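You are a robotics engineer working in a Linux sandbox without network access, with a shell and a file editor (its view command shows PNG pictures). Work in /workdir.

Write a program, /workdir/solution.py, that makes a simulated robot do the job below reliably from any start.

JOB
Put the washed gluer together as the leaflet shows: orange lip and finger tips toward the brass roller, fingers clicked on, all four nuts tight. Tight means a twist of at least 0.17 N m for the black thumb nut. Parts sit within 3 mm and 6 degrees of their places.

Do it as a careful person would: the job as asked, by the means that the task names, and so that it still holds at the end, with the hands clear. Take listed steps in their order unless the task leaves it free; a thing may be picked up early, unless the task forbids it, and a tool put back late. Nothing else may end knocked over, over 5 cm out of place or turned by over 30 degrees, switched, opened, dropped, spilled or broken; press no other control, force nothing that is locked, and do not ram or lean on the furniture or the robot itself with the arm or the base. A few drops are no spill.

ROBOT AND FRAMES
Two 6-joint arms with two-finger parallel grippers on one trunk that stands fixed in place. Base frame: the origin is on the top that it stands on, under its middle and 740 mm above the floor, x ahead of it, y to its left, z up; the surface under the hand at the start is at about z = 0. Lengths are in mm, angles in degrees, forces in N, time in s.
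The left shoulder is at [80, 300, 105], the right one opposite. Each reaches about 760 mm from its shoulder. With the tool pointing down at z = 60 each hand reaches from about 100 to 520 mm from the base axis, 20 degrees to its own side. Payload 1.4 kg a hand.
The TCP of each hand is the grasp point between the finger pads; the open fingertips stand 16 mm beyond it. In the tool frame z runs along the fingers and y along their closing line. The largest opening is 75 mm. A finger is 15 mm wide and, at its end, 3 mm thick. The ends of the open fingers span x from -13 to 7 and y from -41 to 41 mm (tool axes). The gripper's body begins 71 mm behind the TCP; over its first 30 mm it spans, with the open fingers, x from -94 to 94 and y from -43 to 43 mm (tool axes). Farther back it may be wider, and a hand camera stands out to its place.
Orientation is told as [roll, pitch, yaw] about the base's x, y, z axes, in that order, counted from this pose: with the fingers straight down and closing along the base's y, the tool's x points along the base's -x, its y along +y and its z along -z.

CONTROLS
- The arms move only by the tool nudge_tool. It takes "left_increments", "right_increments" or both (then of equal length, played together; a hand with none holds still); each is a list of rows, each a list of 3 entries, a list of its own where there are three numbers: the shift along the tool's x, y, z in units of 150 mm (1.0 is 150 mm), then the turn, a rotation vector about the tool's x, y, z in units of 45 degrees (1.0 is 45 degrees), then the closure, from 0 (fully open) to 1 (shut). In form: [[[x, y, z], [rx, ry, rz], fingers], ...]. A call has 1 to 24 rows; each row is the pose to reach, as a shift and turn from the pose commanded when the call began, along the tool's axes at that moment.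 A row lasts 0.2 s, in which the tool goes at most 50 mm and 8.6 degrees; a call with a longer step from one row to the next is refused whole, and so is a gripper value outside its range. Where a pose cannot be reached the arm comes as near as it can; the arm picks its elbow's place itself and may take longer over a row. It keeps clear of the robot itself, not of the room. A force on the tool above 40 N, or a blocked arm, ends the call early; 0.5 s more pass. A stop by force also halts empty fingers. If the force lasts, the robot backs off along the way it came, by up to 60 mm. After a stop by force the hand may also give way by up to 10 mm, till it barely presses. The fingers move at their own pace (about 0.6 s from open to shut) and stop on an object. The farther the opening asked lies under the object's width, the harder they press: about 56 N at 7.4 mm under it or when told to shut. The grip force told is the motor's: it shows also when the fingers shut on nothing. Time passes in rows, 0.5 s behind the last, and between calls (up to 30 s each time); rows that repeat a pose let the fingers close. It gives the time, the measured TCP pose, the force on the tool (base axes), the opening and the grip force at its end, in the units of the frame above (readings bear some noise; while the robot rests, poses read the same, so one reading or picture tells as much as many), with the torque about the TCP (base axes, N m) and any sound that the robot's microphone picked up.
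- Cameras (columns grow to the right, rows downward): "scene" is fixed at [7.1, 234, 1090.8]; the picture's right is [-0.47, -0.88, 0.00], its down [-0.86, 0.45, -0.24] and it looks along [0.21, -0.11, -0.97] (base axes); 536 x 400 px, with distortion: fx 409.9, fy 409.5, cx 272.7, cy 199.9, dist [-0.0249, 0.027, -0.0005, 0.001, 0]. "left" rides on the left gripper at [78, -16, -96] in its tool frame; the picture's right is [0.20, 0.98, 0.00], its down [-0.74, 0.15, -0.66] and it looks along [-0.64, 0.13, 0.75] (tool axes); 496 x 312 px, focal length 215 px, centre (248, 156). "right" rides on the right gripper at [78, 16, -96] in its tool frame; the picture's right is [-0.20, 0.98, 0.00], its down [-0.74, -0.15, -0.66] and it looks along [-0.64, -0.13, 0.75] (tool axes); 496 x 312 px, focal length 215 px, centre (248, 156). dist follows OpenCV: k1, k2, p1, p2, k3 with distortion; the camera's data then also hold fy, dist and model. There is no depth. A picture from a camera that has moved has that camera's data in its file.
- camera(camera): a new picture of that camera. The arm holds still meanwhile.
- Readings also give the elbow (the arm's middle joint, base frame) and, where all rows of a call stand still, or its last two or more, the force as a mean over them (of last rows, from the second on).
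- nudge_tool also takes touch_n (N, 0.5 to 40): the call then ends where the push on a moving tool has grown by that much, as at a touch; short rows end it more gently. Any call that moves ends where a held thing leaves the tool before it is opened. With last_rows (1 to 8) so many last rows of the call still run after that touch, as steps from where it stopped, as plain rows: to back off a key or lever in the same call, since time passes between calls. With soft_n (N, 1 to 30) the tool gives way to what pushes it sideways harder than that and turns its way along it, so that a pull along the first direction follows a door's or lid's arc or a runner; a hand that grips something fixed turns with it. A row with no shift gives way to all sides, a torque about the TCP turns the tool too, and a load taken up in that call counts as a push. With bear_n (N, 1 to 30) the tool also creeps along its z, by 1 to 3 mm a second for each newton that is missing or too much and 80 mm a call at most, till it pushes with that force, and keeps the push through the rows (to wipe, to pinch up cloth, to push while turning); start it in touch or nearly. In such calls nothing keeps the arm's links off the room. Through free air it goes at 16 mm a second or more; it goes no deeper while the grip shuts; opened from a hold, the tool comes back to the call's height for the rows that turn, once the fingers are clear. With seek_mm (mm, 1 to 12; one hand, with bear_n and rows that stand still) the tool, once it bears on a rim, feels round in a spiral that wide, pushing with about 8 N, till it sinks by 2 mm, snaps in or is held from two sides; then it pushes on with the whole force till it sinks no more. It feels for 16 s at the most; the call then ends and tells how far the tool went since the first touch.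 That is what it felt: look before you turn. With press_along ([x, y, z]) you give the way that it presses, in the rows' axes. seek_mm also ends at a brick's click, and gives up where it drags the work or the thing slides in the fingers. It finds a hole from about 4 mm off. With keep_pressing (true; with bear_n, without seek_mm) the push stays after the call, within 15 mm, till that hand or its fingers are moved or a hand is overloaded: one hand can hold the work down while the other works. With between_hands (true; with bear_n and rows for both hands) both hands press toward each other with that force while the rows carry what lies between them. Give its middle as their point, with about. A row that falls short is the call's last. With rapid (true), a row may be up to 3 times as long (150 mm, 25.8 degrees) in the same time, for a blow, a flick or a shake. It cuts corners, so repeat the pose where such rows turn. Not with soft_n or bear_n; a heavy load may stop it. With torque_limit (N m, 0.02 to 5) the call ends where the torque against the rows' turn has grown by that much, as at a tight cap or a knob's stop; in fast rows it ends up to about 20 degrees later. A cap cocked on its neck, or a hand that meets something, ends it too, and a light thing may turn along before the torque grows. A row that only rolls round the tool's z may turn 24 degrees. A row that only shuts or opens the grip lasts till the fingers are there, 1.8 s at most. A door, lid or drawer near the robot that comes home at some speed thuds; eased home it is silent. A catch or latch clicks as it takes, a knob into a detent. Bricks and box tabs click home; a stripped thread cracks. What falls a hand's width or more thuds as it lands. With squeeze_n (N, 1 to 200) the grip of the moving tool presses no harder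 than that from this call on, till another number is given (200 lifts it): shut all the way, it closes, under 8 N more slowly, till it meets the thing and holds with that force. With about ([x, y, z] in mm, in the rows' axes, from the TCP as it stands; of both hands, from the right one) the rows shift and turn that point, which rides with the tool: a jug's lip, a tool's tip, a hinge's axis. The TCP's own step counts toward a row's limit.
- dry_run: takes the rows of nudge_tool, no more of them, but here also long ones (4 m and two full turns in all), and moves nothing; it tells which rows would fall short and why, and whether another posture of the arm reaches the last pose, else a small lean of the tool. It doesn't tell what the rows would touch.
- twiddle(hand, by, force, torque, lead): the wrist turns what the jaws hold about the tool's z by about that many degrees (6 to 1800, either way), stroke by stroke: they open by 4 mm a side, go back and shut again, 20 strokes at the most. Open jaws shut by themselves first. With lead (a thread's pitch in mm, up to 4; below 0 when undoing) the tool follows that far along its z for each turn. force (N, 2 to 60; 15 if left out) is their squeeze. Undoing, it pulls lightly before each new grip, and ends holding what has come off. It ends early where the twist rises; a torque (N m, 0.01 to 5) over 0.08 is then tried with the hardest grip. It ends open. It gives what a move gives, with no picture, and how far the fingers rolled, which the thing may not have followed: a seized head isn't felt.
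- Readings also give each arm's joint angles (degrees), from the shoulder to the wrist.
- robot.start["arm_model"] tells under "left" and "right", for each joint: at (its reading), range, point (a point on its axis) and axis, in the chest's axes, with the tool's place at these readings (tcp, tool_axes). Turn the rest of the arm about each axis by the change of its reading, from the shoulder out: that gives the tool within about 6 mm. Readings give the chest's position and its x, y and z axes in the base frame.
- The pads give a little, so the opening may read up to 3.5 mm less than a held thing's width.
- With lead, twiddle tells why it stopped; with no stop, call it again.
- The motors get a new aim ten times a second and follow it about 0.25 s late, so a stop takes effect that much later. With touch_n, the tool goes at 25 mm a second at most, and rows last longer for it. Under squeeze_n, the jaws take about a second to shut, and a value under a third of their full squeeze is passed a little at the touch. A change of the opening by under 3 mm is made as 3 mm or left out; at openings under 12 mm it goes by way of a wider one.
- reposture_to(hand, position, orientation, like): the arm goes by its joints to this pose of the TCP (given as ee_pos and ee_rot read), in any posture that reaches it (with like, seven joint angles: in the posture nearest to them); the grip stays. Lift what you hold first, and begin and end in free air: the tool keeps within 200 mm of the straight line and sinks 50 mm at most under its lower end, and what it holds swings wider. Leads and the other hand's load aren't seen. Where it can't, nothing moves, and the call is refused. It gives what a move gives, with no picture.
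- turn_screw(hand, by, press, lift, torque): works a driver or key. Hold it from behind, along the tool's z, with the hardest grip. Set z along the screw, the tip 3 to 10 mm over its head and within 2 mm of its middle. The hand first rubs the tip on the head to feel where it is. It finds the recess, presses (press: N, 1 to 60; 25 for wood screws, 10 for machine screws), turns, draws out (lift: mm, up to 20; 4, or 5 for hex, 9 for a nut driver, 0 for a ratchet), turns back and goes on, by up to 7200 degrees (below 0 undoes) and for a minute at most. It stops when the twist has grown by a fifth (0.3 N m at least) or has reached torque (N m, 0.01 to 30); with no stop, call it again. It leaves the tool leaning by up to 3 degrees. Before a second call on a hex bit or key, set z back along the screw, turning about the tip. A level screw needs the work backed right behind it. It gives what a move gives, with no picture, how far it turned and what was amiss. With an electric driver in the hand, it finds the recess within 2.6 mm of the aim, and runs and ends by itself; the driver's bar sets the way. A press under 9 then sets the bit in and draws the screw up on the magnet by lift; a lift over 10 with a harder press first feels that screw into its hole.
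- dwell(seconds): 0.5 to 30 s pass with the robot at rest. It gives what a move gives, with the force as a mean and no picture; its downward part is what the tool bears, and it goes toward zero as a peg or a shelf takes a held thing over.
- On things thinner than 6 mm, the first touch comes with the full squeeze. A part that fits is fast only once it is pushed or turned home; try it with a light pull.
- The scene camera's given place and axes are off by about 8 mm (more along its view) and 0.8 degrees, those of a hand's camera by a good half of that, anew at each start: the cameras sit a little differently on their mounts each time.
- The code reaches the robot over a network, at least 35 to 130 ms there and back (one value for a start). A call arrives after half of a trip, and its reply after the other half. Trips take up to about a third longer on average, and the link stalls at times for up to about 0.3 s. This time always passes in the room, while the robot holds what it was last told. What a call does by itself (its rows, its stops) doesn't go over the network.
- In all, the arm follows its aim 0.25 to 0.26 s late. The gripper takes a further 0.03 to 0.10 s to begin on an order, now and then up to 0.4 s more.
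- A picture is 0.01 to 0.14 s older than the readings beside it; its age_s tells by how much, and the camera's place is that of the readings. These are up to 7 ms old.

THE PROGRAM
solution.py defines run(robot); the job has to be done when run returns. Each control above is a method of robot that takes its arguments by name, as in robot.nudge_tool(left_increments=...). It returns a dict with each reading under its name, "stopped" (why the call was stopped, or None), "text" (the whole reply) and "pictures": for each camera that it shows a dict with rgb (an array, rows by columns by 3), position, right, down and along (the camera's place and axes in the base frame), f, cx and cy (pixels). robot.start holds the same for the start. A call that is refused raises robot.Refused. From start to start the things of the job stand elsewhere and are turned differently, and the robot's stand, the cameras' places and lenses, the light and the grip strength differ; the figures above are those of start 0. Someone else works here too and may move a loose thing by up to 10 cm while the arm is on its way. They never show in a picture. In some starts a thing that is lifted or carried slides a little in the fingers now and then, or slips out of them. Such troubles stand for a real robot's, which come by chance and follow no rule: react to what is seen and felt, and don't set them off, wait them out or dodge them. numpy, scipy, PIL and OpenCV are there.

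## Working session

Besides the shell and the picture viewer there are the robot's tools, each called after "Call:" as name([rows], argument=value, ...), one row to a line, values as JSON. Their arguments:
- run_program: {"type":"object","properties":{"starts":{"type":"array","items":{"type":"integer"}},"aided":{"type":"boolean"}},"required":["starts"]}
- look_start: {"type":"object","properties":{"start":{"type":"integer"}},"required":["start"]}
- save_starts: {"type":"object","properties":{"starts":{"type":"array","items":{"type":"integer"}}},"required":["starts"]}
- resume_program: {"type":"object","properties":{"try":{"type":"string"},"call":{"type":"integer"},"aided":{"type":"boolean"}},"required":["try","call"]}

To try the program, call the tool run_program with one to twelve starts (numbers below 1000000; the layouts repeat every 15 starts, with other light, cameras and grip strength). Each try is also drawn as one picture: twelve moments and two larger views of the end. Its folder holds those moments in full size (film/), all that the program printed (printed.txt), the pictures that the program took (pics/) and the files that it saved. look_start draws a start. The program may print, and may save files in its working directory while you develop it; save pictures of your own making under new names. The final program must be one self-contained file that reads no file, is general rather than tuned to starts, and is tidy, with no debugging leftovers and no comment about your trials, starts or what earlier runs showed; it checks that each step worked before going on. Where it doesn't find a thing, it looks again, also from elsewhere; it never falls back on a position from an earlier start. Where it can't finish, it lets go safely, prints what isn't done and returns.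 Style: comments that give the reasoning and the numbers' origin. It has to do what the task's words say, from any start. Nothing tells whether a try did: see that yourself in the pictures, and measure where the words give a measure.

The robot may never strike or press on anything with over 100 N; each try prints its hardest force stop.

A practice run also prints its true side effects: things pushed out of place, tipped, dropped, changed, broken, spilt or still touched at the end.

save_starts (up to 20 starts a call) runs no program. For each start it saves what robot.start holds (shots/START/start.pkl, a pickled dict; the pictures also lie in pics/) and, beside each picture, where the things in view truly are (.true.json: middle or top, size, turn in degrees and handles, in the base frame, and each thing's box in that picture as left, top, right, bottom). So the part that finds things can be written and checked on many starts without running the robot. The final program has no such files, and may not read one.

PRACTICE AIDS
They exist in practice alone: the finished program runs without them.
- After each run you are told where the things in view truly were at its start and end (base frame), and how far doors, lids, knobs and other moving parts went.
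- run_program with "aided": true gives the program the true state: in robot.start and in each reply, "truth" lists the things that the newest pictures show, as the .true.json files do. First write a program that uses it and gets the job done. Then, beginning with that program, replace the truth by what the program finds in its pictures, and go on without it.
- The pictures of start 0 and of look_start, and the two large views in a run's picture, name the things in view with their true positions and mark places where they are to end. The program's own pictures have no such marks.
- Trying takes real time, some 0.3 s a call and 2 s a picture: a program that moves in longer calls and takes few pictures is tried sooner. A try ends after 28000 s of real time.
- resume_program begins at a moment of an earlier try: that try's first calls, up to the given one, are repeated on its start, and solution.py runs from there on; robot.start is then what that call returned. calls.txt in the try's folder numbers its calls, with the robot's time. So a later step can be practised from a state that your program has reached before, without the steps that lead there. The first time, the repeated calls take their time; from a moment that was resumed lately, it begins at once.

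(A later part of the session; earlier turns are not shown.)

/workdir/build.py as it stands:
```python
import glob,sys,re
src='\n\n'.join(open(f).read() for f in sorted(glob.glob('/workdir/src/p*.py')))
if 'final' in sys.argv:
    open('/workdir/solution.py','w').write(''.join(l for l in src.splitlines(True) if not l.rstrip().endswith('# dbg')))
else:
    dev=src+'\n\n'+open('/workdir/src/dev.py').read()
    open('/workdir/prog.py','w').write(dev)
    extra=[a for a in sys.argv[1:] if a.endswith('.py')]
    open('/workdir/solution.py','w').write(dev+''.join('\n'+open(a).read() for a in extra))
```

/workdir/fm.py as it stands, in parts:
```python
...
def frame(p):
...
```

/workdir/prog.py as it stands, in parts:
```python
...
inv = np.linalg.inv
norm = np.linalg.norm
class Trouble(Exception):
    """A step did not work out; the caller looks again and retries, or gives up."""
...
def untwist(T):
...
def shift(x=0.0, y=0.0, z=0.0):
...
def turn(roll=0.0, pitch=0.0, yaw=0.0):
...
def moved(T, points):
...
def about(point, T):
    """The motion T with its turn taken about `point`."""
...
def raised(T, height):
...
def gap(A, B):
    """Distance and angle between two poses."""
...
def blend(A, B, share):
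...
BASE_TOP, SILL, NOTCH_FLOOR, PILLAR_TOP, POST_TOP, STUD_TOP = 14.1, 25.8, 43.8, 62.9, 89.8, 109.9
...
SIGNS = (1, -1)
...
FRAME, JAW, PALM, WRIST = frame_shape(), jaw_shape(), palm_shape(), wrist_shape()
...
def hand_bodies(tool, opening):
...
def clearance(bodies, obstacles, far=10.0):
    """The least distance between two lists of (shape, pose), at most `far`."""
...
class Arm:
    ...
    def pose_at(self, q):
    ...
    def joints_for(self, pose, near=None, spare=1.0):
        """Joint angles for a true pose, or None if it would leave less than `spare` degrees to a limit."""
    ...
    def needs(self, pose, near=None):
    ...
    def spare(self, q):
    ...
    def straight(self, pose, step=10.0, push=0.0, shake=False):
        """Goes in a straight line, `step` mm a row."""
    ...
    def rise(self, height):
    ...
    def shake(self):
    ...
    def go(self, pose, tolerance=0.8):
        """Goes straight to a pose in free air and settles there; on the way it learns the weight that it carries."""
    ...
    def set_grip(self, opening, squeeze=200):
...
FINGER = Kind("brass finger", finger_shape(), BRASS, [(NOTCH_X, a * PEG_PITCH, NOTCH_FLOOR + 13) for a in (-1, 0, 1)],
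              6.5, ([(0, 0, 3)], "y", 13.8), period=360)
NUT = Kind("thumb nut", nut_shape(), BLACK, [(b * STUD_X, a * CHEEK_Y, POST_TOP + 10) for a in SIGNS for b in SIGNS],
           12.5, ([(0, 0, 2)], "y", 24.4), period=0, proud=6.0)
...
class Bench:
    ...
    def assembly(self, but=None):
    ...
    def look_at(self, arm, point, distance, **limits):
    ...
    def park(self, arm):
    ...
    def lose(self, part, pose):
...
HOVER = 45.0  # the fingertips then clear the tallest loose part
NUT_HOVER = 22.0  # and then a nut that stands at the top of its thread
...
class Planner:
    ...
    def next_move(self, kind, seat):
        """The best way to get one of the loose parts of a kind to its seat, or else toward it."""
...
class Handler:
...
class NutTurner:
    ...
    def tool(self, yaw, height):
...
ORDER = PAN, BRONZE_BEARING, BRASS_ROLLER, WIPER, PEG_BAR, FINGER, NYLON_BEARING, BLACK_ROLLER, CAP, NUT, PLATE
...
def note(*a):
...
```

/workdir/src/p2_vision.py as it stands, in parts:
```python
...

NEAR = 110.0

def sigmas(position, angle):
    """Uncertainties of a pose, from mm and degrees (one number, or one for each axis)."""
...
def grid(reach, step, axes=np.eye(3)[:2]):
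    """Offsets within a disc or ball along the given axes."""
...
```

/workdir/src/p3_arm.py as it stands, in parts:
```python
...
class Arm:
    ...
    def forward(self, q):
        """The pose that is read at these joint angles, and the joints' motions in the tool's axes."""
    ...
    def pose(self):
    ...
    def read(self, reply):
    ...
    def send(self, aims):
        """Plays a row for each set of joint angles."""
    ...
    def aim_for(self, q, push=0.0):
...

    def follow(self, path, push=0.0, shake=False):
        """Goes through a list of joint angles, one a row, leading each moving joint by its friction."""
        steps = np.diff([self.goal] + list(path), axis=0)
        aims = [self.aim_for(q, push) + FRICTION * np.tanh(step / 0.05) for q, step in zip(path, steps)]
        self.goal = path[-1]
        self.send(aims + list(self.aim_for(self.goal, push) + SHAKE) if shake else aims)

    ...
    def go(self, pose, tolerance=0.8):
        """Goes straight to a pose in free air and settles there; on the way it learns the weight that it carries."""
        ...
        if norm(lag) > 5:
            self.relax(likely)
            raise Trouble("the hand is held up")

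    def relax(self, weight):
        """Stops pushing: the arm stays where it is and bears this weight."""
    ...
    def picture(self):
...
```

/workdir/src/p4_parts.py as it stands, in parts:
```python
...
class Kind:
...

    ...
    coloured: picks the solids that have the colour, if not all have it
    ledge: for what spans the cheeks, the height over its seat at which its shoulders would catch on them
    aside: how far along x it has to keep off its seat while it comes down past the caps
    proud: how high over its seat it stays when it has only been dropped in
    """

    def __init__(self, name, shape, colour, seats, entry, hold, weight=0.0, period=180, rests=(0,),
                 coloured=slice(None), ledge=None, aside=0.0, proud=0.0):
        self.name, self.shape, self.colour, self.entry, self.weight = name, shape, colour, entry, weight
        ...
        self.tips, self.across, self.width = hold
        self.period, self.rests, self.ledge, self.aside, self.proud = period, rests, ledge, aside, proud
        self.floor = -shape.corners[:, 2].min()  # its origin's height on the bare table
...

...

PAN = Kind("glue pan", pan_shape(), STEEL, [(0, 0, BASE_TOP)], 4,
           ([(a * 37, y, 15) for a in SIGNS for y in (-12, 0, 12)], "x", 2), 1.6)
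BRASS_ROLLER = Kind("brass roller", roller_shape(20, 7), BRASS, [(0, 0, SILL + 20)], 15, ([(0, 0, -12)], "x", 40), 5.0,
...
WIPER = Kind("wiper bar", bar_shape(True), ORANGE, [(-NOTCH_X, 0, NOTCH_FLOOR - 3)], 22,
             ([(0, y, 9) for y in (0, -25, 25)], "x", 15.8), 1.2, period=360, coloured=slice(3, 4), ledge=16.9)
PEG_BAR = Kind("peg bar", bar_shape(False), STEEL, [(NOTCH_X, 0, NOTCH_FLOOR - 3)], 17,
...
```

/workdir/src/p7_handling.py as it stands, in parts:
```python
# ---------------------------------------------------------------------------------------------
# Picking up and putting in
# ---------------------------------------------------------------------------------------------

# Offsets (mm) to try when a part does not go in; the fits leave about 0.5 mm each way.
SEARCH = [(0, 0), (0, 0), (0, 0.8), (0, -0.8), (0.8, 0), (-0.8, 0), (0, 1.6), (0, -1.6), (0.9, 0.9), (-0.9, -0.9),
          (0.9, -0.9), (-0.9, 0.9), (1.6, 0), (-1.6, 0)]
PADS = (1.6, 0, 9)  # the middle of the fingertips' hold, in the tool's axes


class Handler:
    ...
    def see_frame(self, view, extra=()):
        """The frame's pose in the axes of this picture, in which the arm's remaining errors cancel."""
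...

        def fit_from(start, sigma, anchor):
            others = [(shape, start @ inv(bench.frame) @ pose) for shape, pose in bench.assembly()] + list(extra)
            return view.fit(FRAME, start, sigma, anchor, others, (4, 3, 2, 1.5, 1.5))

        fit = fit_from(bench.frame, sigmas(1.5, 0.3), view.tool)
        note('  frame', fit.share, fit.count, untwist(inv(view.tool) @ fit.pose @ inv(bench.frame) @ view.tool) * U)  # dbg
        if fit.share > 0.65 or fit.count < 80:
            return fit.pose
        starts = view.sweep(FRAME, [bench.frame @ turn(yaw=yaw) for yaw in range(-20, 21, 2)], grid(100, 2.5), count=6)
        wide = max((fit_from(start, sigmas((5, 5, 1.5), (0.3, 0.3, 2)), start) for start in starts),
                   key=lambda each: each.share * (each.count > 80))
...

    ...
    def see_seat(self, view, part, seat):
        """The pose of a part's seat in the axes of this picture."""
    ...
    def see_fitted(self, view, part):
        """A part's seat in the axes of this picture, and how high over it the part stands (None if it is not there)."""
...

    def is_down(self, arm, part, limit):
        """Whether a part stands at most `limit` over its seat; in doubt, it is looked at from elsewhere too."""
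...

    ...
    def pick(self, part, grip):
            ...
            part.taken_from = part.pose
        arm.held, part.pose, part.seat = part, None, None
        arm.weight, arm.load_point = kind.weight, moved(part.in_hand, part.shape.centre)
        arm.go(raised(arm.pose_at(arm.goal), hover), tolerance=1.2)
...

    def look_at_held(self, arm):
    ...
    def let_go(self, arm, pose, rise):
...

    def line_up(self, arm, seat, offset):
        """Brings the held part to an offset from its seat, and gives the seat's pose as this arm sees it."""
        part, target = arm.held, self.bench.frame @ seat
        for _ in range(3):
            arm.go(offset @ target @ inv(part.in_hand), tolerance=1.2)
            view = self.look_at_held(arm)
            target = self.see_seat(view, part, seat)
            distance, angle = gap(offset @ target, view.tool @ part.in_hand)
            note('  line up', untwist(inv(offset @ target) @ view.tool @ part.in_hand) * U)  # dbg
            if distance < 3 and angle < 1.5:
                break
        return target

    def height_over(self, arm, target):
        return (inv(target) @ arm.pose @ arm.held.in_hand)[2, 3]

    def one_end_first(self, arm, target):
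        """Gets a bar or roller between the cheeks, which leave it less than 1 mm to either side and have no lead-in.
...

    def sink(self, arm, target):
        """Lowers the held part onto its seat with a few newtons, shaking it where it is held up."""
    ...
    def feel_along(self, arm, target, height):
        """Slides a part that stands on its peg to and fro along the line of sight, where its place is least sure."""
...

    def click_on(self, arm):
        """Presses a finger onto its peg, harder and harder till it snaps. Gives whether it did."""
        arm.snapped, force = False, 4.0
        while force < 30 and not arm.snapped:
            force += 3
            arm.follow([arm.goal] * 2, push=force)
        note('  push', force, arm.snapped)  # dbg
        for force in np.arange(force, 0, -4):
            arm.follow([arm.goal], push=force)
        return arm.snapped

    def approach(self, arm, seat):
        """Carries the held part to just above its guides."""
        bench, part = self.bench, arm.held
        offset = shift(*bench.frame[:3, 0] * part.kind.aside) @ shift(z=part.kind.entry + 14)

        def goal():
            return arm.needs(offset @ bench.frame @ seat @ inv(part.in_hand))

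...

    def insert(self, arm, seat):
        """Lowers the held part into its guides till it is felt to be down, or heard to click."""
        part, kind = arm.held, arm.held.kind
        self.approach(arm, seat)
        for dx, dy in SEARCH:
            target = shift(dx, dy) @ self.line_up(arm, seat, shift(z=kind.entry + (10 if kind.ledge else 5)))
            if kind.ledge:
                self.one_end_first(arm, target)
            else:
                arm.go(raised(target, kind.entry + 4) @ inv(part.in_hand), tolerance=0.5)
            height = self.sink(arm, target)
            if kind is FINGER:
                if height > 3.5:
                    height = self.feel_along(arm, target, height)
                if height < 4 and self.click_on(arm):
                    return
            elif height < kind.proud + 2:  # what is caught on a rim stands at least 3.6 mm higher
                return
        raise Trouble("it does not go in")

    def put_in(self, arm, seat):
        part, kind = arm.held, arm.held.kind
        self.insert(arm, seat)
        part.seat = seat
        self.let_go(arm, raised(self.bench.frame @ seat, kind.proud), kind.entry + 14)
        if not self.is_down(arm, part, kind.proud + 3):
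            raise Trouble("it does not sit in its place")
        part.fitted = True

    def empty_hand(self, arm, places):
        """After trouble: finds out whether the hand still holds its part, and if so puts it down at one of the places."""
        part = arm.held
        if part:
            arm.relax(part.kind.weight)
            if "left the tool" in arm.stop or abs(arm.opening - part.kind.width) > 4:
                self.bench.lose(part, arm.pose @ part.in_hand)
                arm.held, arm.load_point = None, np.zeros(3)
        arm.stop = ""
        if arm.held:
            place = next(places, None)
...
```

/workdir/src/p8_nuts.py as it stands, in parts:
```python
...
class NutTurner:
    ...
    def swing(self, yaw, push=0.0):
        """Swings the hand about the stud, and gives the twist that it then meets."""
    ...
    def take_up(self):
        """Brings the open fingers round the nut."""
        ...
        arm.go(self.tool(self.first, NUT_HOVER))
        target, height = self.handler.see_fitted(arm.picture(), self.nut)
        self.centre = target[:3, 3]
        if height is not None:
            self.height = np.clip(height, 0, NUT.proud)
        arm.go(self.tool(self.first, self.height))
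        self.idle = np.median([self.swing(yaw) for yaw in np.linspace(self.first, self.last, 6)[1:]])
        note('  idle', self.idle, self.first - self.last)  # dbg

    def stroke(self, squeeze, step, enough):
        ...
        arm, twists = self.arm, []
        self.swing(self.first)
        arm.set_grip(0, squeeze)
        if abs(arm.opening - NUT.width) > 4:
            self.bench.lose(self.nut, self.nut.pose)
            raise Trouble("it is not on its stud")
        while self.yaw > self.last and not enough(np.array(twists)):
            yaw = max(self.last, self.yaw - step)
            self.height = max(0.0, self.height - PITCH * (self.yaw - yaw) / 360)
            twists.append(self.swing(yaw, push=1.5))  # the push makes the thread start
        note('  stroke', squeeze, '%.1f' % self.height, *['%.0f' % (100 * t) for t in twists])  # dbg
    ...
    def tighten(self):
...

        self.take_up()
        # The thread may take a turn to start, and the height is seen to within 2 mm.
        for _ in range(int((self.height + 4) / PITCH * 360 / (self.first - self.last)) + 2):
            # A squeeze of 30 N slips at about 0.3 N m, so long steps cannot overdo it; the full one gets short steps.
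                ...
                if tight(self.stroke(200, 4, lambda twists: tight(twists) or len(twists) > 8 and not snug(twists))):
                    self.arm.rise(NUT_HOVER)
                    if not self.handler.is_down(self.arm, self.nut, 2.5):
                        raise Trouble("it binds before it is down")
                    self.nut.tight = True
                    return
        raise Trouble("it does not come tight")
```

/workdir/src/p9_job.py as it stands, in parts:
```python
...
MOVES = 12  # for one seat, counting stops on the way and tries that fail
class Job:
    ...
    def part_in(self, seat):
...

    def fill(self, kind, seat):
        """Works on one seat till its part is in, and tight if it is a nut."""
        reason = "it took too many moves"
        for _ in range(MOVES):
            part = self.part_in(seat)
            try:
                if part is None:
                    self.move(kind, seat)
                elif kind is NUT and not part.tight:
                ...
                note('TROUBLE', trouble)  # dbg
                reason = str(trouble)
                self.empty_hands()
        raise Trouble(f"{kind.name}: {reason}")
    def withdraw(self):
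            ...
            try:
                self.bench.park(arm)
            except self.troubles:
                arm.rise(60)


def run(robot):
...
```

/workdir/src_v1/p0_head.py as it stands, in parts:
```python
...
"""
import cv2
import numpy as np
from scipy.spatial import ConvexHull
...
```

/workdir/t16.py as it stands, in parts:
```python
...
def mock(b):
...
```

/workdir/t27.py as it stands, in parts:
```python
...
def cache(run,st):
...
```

```bash
cd /workdir && cp -r src src_v2 && python3 - <<'E'
def sub(p, old, new, n=1):
    s=open(p).read(); assert s.count(old)>=1, (p, old); open(p,'w').write(s.replace(old,new) if n==0 else s.replace(old,new,n))
sub('src/p2_vision.py','NEAR = 110.0','NEAR = 120.0  # about the distance from a hand camera to its fingertips')

# parts
P='src/p4_parts.py'
sub(P,'''    ledge: for what spans the cheeks, the height over its seat at which its shoulders would catch on them
    aside: how far along x it has to keep off its seat while it comes down past the caps
''','''    ledge: for what goes in tipped, the height over its seat at which its low side is in and its high side still out
    tip: the roll and pitch with which it goes in, which lower one side by 5 mm
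    aside: how far along x it keeps off its seat on the way down, to clear the caps or the pillars
''')
sub(P,"coloured=slice(None), ledge=None, aside=0.0, proud=0.0):","coloured=slice(None), ledge=None, tip=(3.5, 0), aside=0.0, proud=0.0):")
sub(P,"self.period, self.rests, self.ledge, self.aside, self.proud = period, rests, ledge, aside, proud",
 "self.period, self.rests = period, rests\n        self.ledge, self.tip, self.aside, self.proud = ledge, tip, aside, proud")
sub(P,'''[(0, 0, BASE_TOP)], 4,
           ([(a * 37, y, 15) for a in SIGNS for y in (-12, 0, 12)], "x", 2), 1.6)''','''[(0, 0, BASE_TOP)], 7,
           ([(a * 37, y, 15) for a in SIGNS for y in (-12, 0, 12)], "x", 2), 1.6, ledge=6.2, tip=(2.2, 4.2))''')
sub(P,'''"x", 15.8), 1.2, period=360, coloured=slice(3, 4), ledge=16.9)''','''"x", 15.8), 1.2, period=360, coloured=slice(3, 4), ledge=16.9,
             aside=0.9)''')

# arm
A='src/p3_arm.py'
sub(A,'''    def follow(self, path''','''    def correct_aim(self):
        """In free air: puts most of a miss of the goal down to the commanded pose, and makes up for it."""
        here, goal = self.forward(self.q)[0], self.forward(self.goal)[0]
        self.aim = blend(goal, here, 0.7) @ inv(goal) @ self.aim
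        self.send([self.aim_for(self.goal)] * 2)

    def follow(self, path''')
sub(A,'''            self.relax(likely)
            raise Trouble("the hand is held up")''','''            self.relax(likely)
            self.aim_known = False
            raise Trouble("the hand is held up")''')

# handling
H='src/p7_handling.py'
sub(H,'''          (0.9, -0.9), (-0.9, 0.9), (1.6, 0), (-1.6, 0)]
''','''          (0.9, -0.9), (-0.9, 0.9), (1.6, 0), (-1.6, 0)]
SEARCH_TIPPED = [(x, 0) for x in (0, 0.8, -0.8, 1.6, -1.6, 0, 2.4, -2.4)]  # tipping has taken care of y
''')
sub(H,'''        def fit_from(start, sigma, anchor):
            others = [(shape, start @ inv(bench.frame) @ pose) for shape, pose in bench.assembly()] + list(extra)
            return view.fit(FRAME, start, sigma, anchor, others, (4, 3, 2, 1.5, 1.5))

        fit = fit_from(bench.frame, sigmas(1.5, 0.3), view.tool)
''','''        def fit_from(start, sigma, anchor, expected=None):
            others = [(shape, start @ inv(bench.frame) @ pose) for shape, pose in bench.assembly()] + list(extra)
            return view.fit(FRAME, start, sigma, anchor, others, (5, 4, 3, 2, 1.5, 1.5), expected)

        # The calibrated arm is still off by a millimetre or two, enough for a single fit to catch on wrong edges.
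        fit = max((fit_from(shift(*offset) @ bench.frame, sigmas(1.5, 0.3), view.tool, bench.frame)
                   for offset in grid(2, 2, view.tool[:3, :3].T)),
                  key=lambda each: each.share - 0.01 * gap(view.tool, each.pose @ inv(bench.frame) @ view.tool)[0])
''')
sub(H,"if fit.share > 0.65 or fit.count < 80:\n            return fit.pose\n","if fit.share > 0.65 or fit.count < 80:\n            return fit.pose\n        # It stands loose, so it may have been shifted.\n")
s=open(H).read()
a=s.index("    def is_down("); b=s.index("    # Picking up\n\n")
s=s[:a]+'''    def height_seen(self, arm, part, limit):
        """How high a part stands over its seat (infinite if it is not there). Over `limit`, more views are asked."""
        least = np.inf
        for yaw in (None, 0, 60, -60):
            view = arm.picture() if yaw is None else self.bench.look_at(arm, part.pose[:3, 3], 190, yaws=(yaw,))
            height = None if view is None else self.see_fitted(view, part)[1]
            least = least if height is None else min(least, height)
            if least < limit:
                break
        return least

'''+s[b:]
a=s.index("    def one_end_first("); b=s.index("    def sink(")
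s=s[:a]+'''    def tip_in(self, arm, seat, nudge):
        """Gets a part between walls that leave it less than 1 mm to either side and have no lead-in.

        Tipped, its low side goes in while the other is 10 mm higher. Slid against the low side's wall, it has all
        its play at the other side. Gives the seat's pose as this arm sees it, or None if the part has caught.
        """
        part, kind, bench = arm.held, arm.held.kind, self.bench

        def offsets(end, side):
            """Where the part goes, step by step; `end` and `side` tell toward which y and x it is low."""
            steps = [(-4, kind.entry + 10, 1), (-4, kind.ledge - 0.5, 1), (3.5, kind.ledge - 0.5, 1),
                     (2.5, kind.ledge - 6, 0), (0, kind.ledge - 6, 0)]
            return [shift(*bench.frame[:3, :2] @ (kind.aside + nudge + side * toward, end * toward)) @ shift(z=z)
                    @ about((bench.frame @ seat)[:3, 3], bench.frame @ turn(-end * share * kind.tip[0], side * share * kind.tip[1])
                            @ inv(bench.frame)) for toward, z, share in steps]

        return offsets

'''+s[b:]
open(H,'w').write(s)
E
grep -n "is_down" src/*.py
```

```text
src/p7_handling.py:288:        if not self.is_down(arm, part, kind.proud + 3):
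src/p8_nuts.py:77:                    if not self.handler.is_down(self.arm, self.nut, 2.5):
src/p9_job.py:27:            if self.handler.is_down(self.arm, part, 25):
```

```bash
cd /workdir && python3 - <<'E'
def sub(p, old, new, n=1):
    s=open(p).read(); assert s.count(old)>=1, (p, old); open(p,'w').write(s.replace(old,new,n))
def between(p, a, b, new):
    s=open(p).read(); i=s.index(a); j=s.index(b,i) if b else len(s); open(p,'w').write(s[:i]+new+s[j:])
H='src/p7_handling.py'
between(H,"    def line_up(","    def height_over(",'''    def line_up(self, arm, seat, offset):
        """Brings the held part to an offset from its seat, and gives the seat's pose as this arm sees it."""
        part, target = arm.held, self.bench.frame @ seat
        for _ in range(3):
            arm.go(target @ offset @ inv(part.in_hand), tolerance=1.2)
            view = self.look_at_held(arm)
            target = self.see_seat(view, part, seat)
            distance, angle = gap(target @ offset, view.tool @ part.in_hand)
            note('  line up', untwist(inv(target @ offset) @ view.tool @ part.in_hand) * U)  # dbg
            if distance < 3 and angle < 1.5:
                break
        return target

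''')
between(H,"    def tip_in(","    def sink(",'''    def tipped_way(self, arm, seat):
        """Offsets from the seat that get a part between walls which leave under 1 mm of play and have no lead-in.

        Tipped, its low side goes in while the other is 10 mm higher. Slid against the low side's wall, it has all
        its play at the other side, which then comes down.
        """
        part, kind, obstacles = arm.held, arm.held.kind, self.bench.obstacles()
        steps = [(-4, kind.entry + 10, 1), (-4, kind.ledge - 0.5, 1), (3.5, kind.ledge - 0.5, 1),
                 (2.5, kind.ledge - 6, 0), (0, kind.ledge - 6, 0)]  # toward the low side, height, share of the tip
        ways = []
        for end in SIGNS:
            for side in SIGNS if kind.tip[1] else (0,):
                way = [shift(kind.aside + side * toward, end * toward, z) @ turn(*share * np.multiply(kind.tip, (-end, side)))
                       for toward, z, share in steps]
                tools = [self.bench.frame @ seat @ offset @ inv(part.in_hand) for offset in way]
                joints = [arm.joints_for(tool, arm.goal) for tool in tools]
                if all(q is not None for q in joints):
                    room = min(clearance(hand_bodies(tool, arm.opening), obstacles, 4.0) for tool in tools)
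                    ways.append((min(arm.spare(q) for q in joints) + 3 * room, way))
                    note('  way', end, side, room, min(arm.spare(q) for q in joints))  # dbg
        if not ways:
            raise Trouble("it is out of reach")
        return max(ways, key=lambda each: each[0])[1]

    def tip_in(self, arm, target, way):
        """Follows a tipped way; gives up where the low side has caught, since pressing would swing it in the fingers."""
        log = []  # dbg
        for offset in way[1:]:
            arm.straight(target @ offset @ inv(arm.held.in_hand), step=2.5)
            if self.height_over(arm, target) > arm.held.kind.ledge + 2:
                arm.shake()
            log.append('%.1f,%.1f,%.1f,%.1f,%.1f,%.1f' % tuple(untwist(inv(target) @ arm.pose @ arm.held.in_hand) * U))  # dbg
            if self.height_over(arm, target) > arm.held.kind.ledge + 2:
                note('  end first CAUGHT', *log)  # dbg
                return False
        note('  end first', *log)  # dbg
        return True

''')
between(H,"    def click_on(","    def approach(",'''    def click_on(self, arm):
        """Presses a finger onto its peg, harder and harder till it snaps."""
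        force = 4.0
        while force < 30 and not arm.snapped:
            force += 3
            arm.follow([arm.goal] * 2, push=force)
        note('  push', force, arm.snapped)  # dbg
        for force in np.arange(force, 0, -4):
            arm.follow([arm.goal], push=force)

''')
sub(H,"offset = shift(*bench.frame[:3, 0] * part.kind.aside) @ shift(z=part.kind.entry + 14)","offset = shift(seat[0, 0] * part.kind.aside, 0, part.kind.entry + 14)")
sub(H,"arm.needs(offset @ bench.frame @ seat @ inv(part.in_hand))","arm.needs(bench.frame @ seat @ offset @ inv(part.in_hand))")
between(H,"    def insert(","    def empty_hand(",'''    def insert(self, arm, seat):
        """Lowers the held part into its guides till it is felt to be down, or heard to click."""
        part, kind = arm.held, arm.held.kind
        self.approach(arm, seat)
        for dx, dy in SEARCH_TIPPED if kind.ledge else SEARCH:
            way = self.tipped_way(arm, seat) if kind.ledge else [shift(z=kind.entry + 4.5)]
            target = shift(dx, dy) @ self.line_up(arm, seat, way[0])
            arm.go(target @ way[0] @ inv(part.in_hand), tolerance=0.8 if kind.ledge else 0.5)
            if kind.ledge and not self.tip_in(arm, target, way):
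                continue
            height = self.sink(arm, target)
            if kind is FINGER:
                if height > 3.5 and not arm.snapped:
                    height = self.feel_along(arm, target, height)
                if height < 4:
                    self.click_on(arm)
                if arm.snapped or self.height_over(arm, target) < 1:
                    return
            elif height < kind.proud + 2:  # what is caught on a rim stands at least 3.6 mm higher
                return
            arm.straight(raised(target, kind.entry + 4) @ inv(part.in_hand), step=4)
        raise Trouble("it does not go in")

    def put_in(self, arm, seat):
        part, kind = arm.held, arm.held.kind
        arm.snapped = False
        try:
            self.insert(arm, seat)
        except Trouble:
            if not (kind is FINGER and arm.snapped):  # lifted after its click, a finger would take the peg bar along
                raise
        part.seat = seat
        self.let_go(arm, raised(self.bench.frame @ seat, kind.proud), kind.entry + 14)
        limit = kind.proud + 3
        part.fitted = self.height_seen(arm, part, limit) < limit or kind is FINGER and arm.snapped
        if not part.fitted:
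            raise Trouble("it does not sit in its place")

''')
s=open(H).read()
s+='''
    def set_down_here(self, arm):
        """The last resort: lowers the held part till something bears it, and lets go."""
        for _ in range(40):
            arm.straight(raised(arm.pose_at(arm.goal), -6), step=3)
            if arm.lag[2] > 6:
                break
        self.let_go(arm, arm.pose @ arm.held.in_hand, HOVER)
'''
open(H,'w').write(s)

N='src/p8_nuts.py'
between(N,"        target, height = self.handler.see_fitted","        arm.go(self.tool(self.first, self.height))",'''        target, height = self.handler.see_fitted(arm.picture(), self.nut)
        self.centre = target[:3, 3]
        if height is None:
            if self.handler.height_seen(arm, self.nut, 25) > 25:
                self.bench.lose(self.nut, self.nut.pose)
            raise Trouble("it is not seen on its stud")
        self.height = np.clip(height, 0, NUT.proud)
''')
sub(N,'''        self.swing(self.first)
        arm.set_grip(0, squeeze)
        if abs(arm.opening - NUT.width) > 4:
            self.bench.lose(self.nut, self.nut.pose)
            raise Trouble("it is not on its stud")
''','''        self.swing(self.first)
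        lag = arm.lag  # dbg
        if norm(arm.lag) > 1.5:  # while the fingers hold the nut, the commanded pose creeps by a millimetre or so
            arm.correct_aim()
        note('  back', lag, arm.lag, arm.q - arm.goal)  # dbg
        arm.set_grip(0, squeeze)
        if abs(arm.opening - NUT.width) > 4:
            raise Trouble("the fingers did not get hold of it")
''')
sub(N,'''                    self.arm.rise(NUT_HOVER)
                    if not self.handler.is_down(self.arm, self.nut, 2.5):
                        raise Trouble("it binds before it is down")
                    self.nut.tight = True
''','''                    self.arm.rise(NUT_HOVER)
                    if self.handler.height_seen(self.arm, self.nut, 2.5) > 2.5:
                        raise Trouble("it binds before it is down")
                    self.nut.tight, self.nut.pose = True, self.bench.frame @ self.nut.seat
''')
sub(N,"        self.take_up()\n        # The thread","        self.take_up()\n        self.arm.aim_known = False\n        # The thread")

J='src/p9_job.py'
sub(J,'''            if self.handler.is_down(self.arm, part, 25):
                bench.parts.append(part)
''','''            height = self.handler.height_seen(self.arm, part, kind.proud + 3)
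            if height < 25:
                part.fitted = height < kind.proud + 3 and kind is not FINGER  # a finger still needs its click
                bench.parts.append(part)
''')
sub(J,'''        for _ in range(MOVES):
            part = self.part_in(seat)
            try:
                if part is None:
''','''        troubles = 0
        for _ in range(MOVES):
            part = self.part_in(seat)
            try:
                if troubles > 1:  # perhaps the frame has been shifted
                    troubles = 0
                    self.check_frame()
                if part is None:
''')
sub(J,'''                reason = str(trouble)
''','''                reason, troubles = str(trouble), troubles + 1
''')
sub(J,'''    def fill(self''','''    def check_frame(self):
        view = self.bench.look_at(self.arm, moved(self.bench.frame, (0, 0, 40)), 260)
        if view is not None:
            self.handler.see_frame(view)

    def fill(self''')
sub(J,'''            try:
                self.bench.park(arm)
            except self.troubles:
                arm.rise(60)
''','''            for step in (self.handler.set_down_here,) * bool(arm.held) + (self.bench.park, lambda arm: arm.rise(30)):
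                try:
                    step(arm)
                except self.troubles as trouble:
                    print(f"The {arm.side} arm could not withdraw fully ({trouble}).")
''')
E
sed -n '/def withdraw/,/^def run/p' src/p9_job.py
```

```text
    def withdraw(self):
        for arm in self.bench.arms:
            for step in (self.handler.set_down_here,) * bool(arm.held) + (self.bench.park, lambda arm: arm.rise(30)):
                try:
                    step(arm)
                except self.troubles as trouble:
                    print(f"The {arm.side} arm could not withdraw fully ({trouble}).")


def run(robot):
```

```bash
cd /workdir && python3 - <<'E'
def sub(p, old, new, n=1):
    s=open(p).read(); assert s.count(old)>=1, (p, old); open(p,'w').write(s.replace(old,new,n))
def between(p, a, b, new):
    s=open(p).read(); i=s.index(a); j=s.index(b,i) if b else len(s); open(p,'w').write(s[:i]+new+s[j:])
between('src/p9_job.py',"    def withdraw(","def run(",'''    def withdraw(self):
        for arm in self.bench.arms:
            try:
                if arm.held:
                    self.handler.set_down_here(arm)
                self.bench.park(arm)
            except self.troubles:
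                with suppress(*self.troubles):
                    arm.rise(60)


''')
sub('src/p0_head.py','import cv2\n','from contextlib import suppress\n\nimport cv2\n')
sub('src/p7_handling.py',"arm.held, part.pose, part.seat = part, None, None\n","arm.held, arm.stop, part.pose, part.seat = part, \"\", None, None\n")
E
python3 build.py; cat t16.py t27.py
```

```text
"""kinematic mock: checks that every planned move has a free way"""
from dv import *
import sys
from t27 import cache
ORDER=PAN,BRONZE_BEARING,BRASS_ROLLER,WIPER,PEG_BAR,FINGER,NYLON_BEARING,BLACK_ROLLER,CAP,NUT,PLATE
def mock(b):
    b.robot_allows=lambda *a:True
    for a in b.arms:
        def send(aims,a=a): a.q=a.goal
        a.send=send; a.aim_known=True
        a.goal=a.q=a.joints_for(tool_pose(a.foot + [250, a.sign * 60, 185], a.sign * 14, 15))
def test(run,st):
    b=cache(run,st); mock(b); pl=Planner(b); out=f'{st} '; t0=time.time()
    def tr(a,pose,tag):
        nonlocal out
        q=a.needs(pose)
        try: b.travel(a,q)
        except Trouble as e:
            out+=f'!{tag}'; 
            if len(sys.argv)>2: print(tag,[len(b.column(a,e)) for e in (a.goal,q)],a.goal,q)
            a.goal=a.q=q
    for k in ORDER:
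        out+=f'|{k.name.split()[0][:5]} '
        for seat in k.seats:
            for i in range(3):
                try: p=pl.next_move(k,seat)
                except Trouble as e: out+='FAIL '; break
                a=p.grip.arm; part=p.part
                try: b.make_room(a)
                except Trouble: out+='!park'
                tr(a,raised(part.pose@p.grip.tool,HOVER),'to'); a.opening=k.width; a.held=part; part.in_hand=inv(p.grip.tool); part.pose=None
                tr(a,raised(p.target@p.grip.tool,k.entry+14 if p.seated else HOVER),'carry'); a.held=None; a.opening=k.width+6
                part.pose=p.target; part.fitted=p.seated; part.seat=inv(b.frame)@p.target if p.seated else None; out+=f"{a.side[0].upper()}{p.grip.lean}"+(' ' if p.seated else '>')
                if p.seated and k is NUT:
                    g,ys=pl.strokes(part); out+=f'({g.arm.side[0]}{g.lean}:{len(ys)*10-10}) '
                if p.seated and p.grip.tips[:2]!=(0,0) and k is not PAN: out+=f'{p.grip.tips[:2]} '
                if p.seated: break
    return out+f' {time.time()-t0:.0f}s'
if __name__=='__main__':
    from multiprocessing import Pool
    J=[(13,s) for s in (17,18,19,24,26,28,29)]+[(12,s) for s in (15,16,20,21,22,23,25,27)]
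    for o in Pool(2).starmap(test,J[:int(sys.argv[1])]): print(o)
from dv import *
import sys
def cache(run,st):
    f=f'/tmp/stocked_{st}.pkl'
    if not os.path.exists(f):
        b=stocked(run,st); pickle.dump(b.bare,open(f,'wb'))
        return b
    b=calibrated(run,st); L,P=pickle.load(open(ld.rundir(run,st)+'/found.pkl','rb'))
    if run==12:
        for a in b.arms:
            e=a.errors.copy(); e[14]+=2.1; a.set_errors(e)
    b.leaflet=[(LEAFLET,l) for l in L]; b.parts=[Part(KN[n],p) for n,p in P]; b.bare=pickle.load(open(f,'rb'))
    b.fixtures += [(CRADLE, part.pose) for part in b.parts if part.kind in (BRASS_ROLLER, BLACK_ROLLER)]
    return b
J=[(13,s) for s in (17,18,19,24,26,28,29)]+[(12,s) for s in (15,16,20,21,22,23,25,27)]
if __name__=='__main__':
  for run,st in J:
    if st not in (26,16,22,27,15,23): continue
    b=cache(run,st); k=PEG_BAR; part=[p for p in b.parts if p.kind is k][0]
    print(st,'frame',b.frame[:2,3],yaw_of(b.frame).round(1),'bar',part.pose[:2,3],yaw_of(part.pose).round())
    for arm in b.arms:
      for y in (0,20,40,55):
        out=[]
        for lean in range(-42,43,7):
            c=min(Grip(arm,k,(0,s*y,3),yaw,lean).cost(b.frame@k.seats[0],k.entry+14,RELEASE_GAP,b.obstacles())-y/12 for yaw in (0,180) for s in SIGNS)
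            if c<np.inf: out.append(f'{lean}:{c:.1f}')
        print('  ',arm.side,y,*out)
```

```bash
cd /workdir && export OMP_NUM_THREADS=1 OPENBLAS_NUM_THREADS=1; cat > t35.py <<'E'
"""tipped ways for every layout"""
from dv import *
import prog
from t16 import mock, ORDER
from t27 import cache, J
def test(run,st):
    b=cache(run,st); mock(b); pl=Planner(b); h=Handler(b); out=f'{st} '
    log=[]; prog.note=lambda *a: log.append(a) if a[0]=='  way' else None
    for k in ORDER[:5]:
        for seat in k.seats:
            for i in range(3):
                p=pl.next_move(k,seat); a=p.grip.arm; part=p.part
                if p.seated and k.ledge:
                    a.held=part; part.in_hand=inv(p.grip.tool); part.pose=None; a.opening=k.width; a.goal=a.q=a.needs(raised(p.target@p.grip.tool,k.entry+14)); log.clear()
                    try: h.tipped_way(a,inv(b.frame)@p.target)
                    except Trouble: pass
                    out+=f'| {k.name[:5]} {a.side[0]}{p.grip.lean} '+' '.join('%.0f/%.0f'%l[3:] for l in log); a.held=None
                part.pose=p.target; part.fitted=p.seated; part.seat=inv(b.frame)@p.target if p.seated else None
                if p.seated: break
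    return out
if __name__=='__main__':
    from multiprocessing import Pool
    for o in Pool(2).starmap(test,J): print(o)
E
time python3 t35.py
```

```text
17 | glue  l0 3/18 3/24 -3/14 -3/23| brass l7 4/17 4/23| wiper r7 4/4 4/14| peg b r21 4/21 4/11
18 | glue  l0 -3/26 -3/18 3/27 3/21| brass l7 4/21 4/26| wiper r7 4/8 4/18| peg b r14 4/5 4/16
19 | glue  l0 3/21 3/27 -3/18 -3/26| brass l7 4/21 4/26| wiper r7 4/2 4/13| peg b r21 4/7 4/18
24 | glue  l0 3/20 3/27 -3/17 -3/26| brass l7 4/20 4/26| wiper r7 4/3 4/14| peg b r21 4/9 4/19
26 | glue  l0 3/16 3/22 -3/12 -3/21| brass l7 4/15 4/21| wiper r7 4/3 4/13| peg b r21 4/7 4/18
28 | glue  l0 -3/25 -3/16 3/26 3/19| brass l7 4/19 4/24| wiper r7 4/6 4/17| peg b r21 4/12 4/22
29 | glue  l0 3/19 3/25 -3/15 -3/24| brass l7 4/18 4/24| wiper r7 4/3 4/14| peg b r21 4/10 4/20
15 | glue  l0 3/15 3/21 -3/11 -3/21| brass l7 4/14 4/20| wiper r7 4/8 4/18| peg b r14 4/11
16 | glue  l0 -3/23 -3/14 3/24 3/17| brass l7 4/17 4/22| wiper r14 4/8 4/18| peg b r21 4/12
20 | glue  l0 -3/27 -3/18 3/28 3/21| brass l7 4/21 4/27| wiper r7 4/3 4/14| peg b r21 4/9 4/20
21 | glue  l0 3/26 3/32 -3/23 -3/31| brass l7 4/26 4/32| wiper r7 4/5 4/15| peg b r21 4/11 4/22
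22 | glue  l0 -3/24 -3/15 3/25 3/19| brass l7 4/18 4/24| wiper r14 4/11 4/21| peg b r21 4/16 4/4
23 | glue  l0 -3/28 -3/19 3/29 3/23| brass l7 4/22 4/28| wiper r7 4/9 4/19| peg b r14 4/14 4/1
25 | glue  l0 -3/24 -3/15 3/24 3/18| brass l7 4/18 4/23| wiper r7 4/4 4/14| peg b r21 4/10 4/21
27 | glue  l0 -3/27 -3/18 3/28 3/21| brass l7 4/21 4/27| wiper r14 4/12 4/21| peg b r21 4/6 4/17
real	2m50.599s
user	5m15.092s
sys	0m0.158s
```

```bash
cd /workdir && export OMP_NUM_THREADS=1 OPENBLAS_NUM_THREADS=1; sed -i 's/for a in SIGNS for y in (-12, 0, 12)\], "x", 2)/for a in SIGNS for y in (-19, 19)], "x", 2)/' src/p4_parts.py && python3 build.py && sed -i 's/ORDER\[:5\]/ORDER[:1]/' t35.py && python3 t35.py
```

```text
17 | glue  l0 4/18 4/25 3/15 3/24
18 | glue  l0 3/27 3/18 4/28 4/22
19 | glue  l0 4/22 4/28 3/18 3/27
24 | glue  l0 4/21 4/27 3/17 3/26
26 | glue  l0 4/16 4/23 3/13 3/22
28 | glue  l0 3/25 3/16 4/26 4/20
29 | glue  l0 4/19 4/26 3/16 3/25
15 | glue  l0 4/15 4/22 3/12 3/21
16 | glue  l0 3/23 3/14 4/24 4/18
20 | glue  l0 3/27 3/18 4/28 4/22
21 | glue  l0 4/26 4/32 3/23 3/31
22 | glue  l0 3/25 3/16 4/26 4/19
23 | glue  l0 3/28 3/20 4/29 4/23
25 | glue  l0 3/24 3/15 4/25 4/19
27 | glue  l0 3/27 3/18 4/28 4/22
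```

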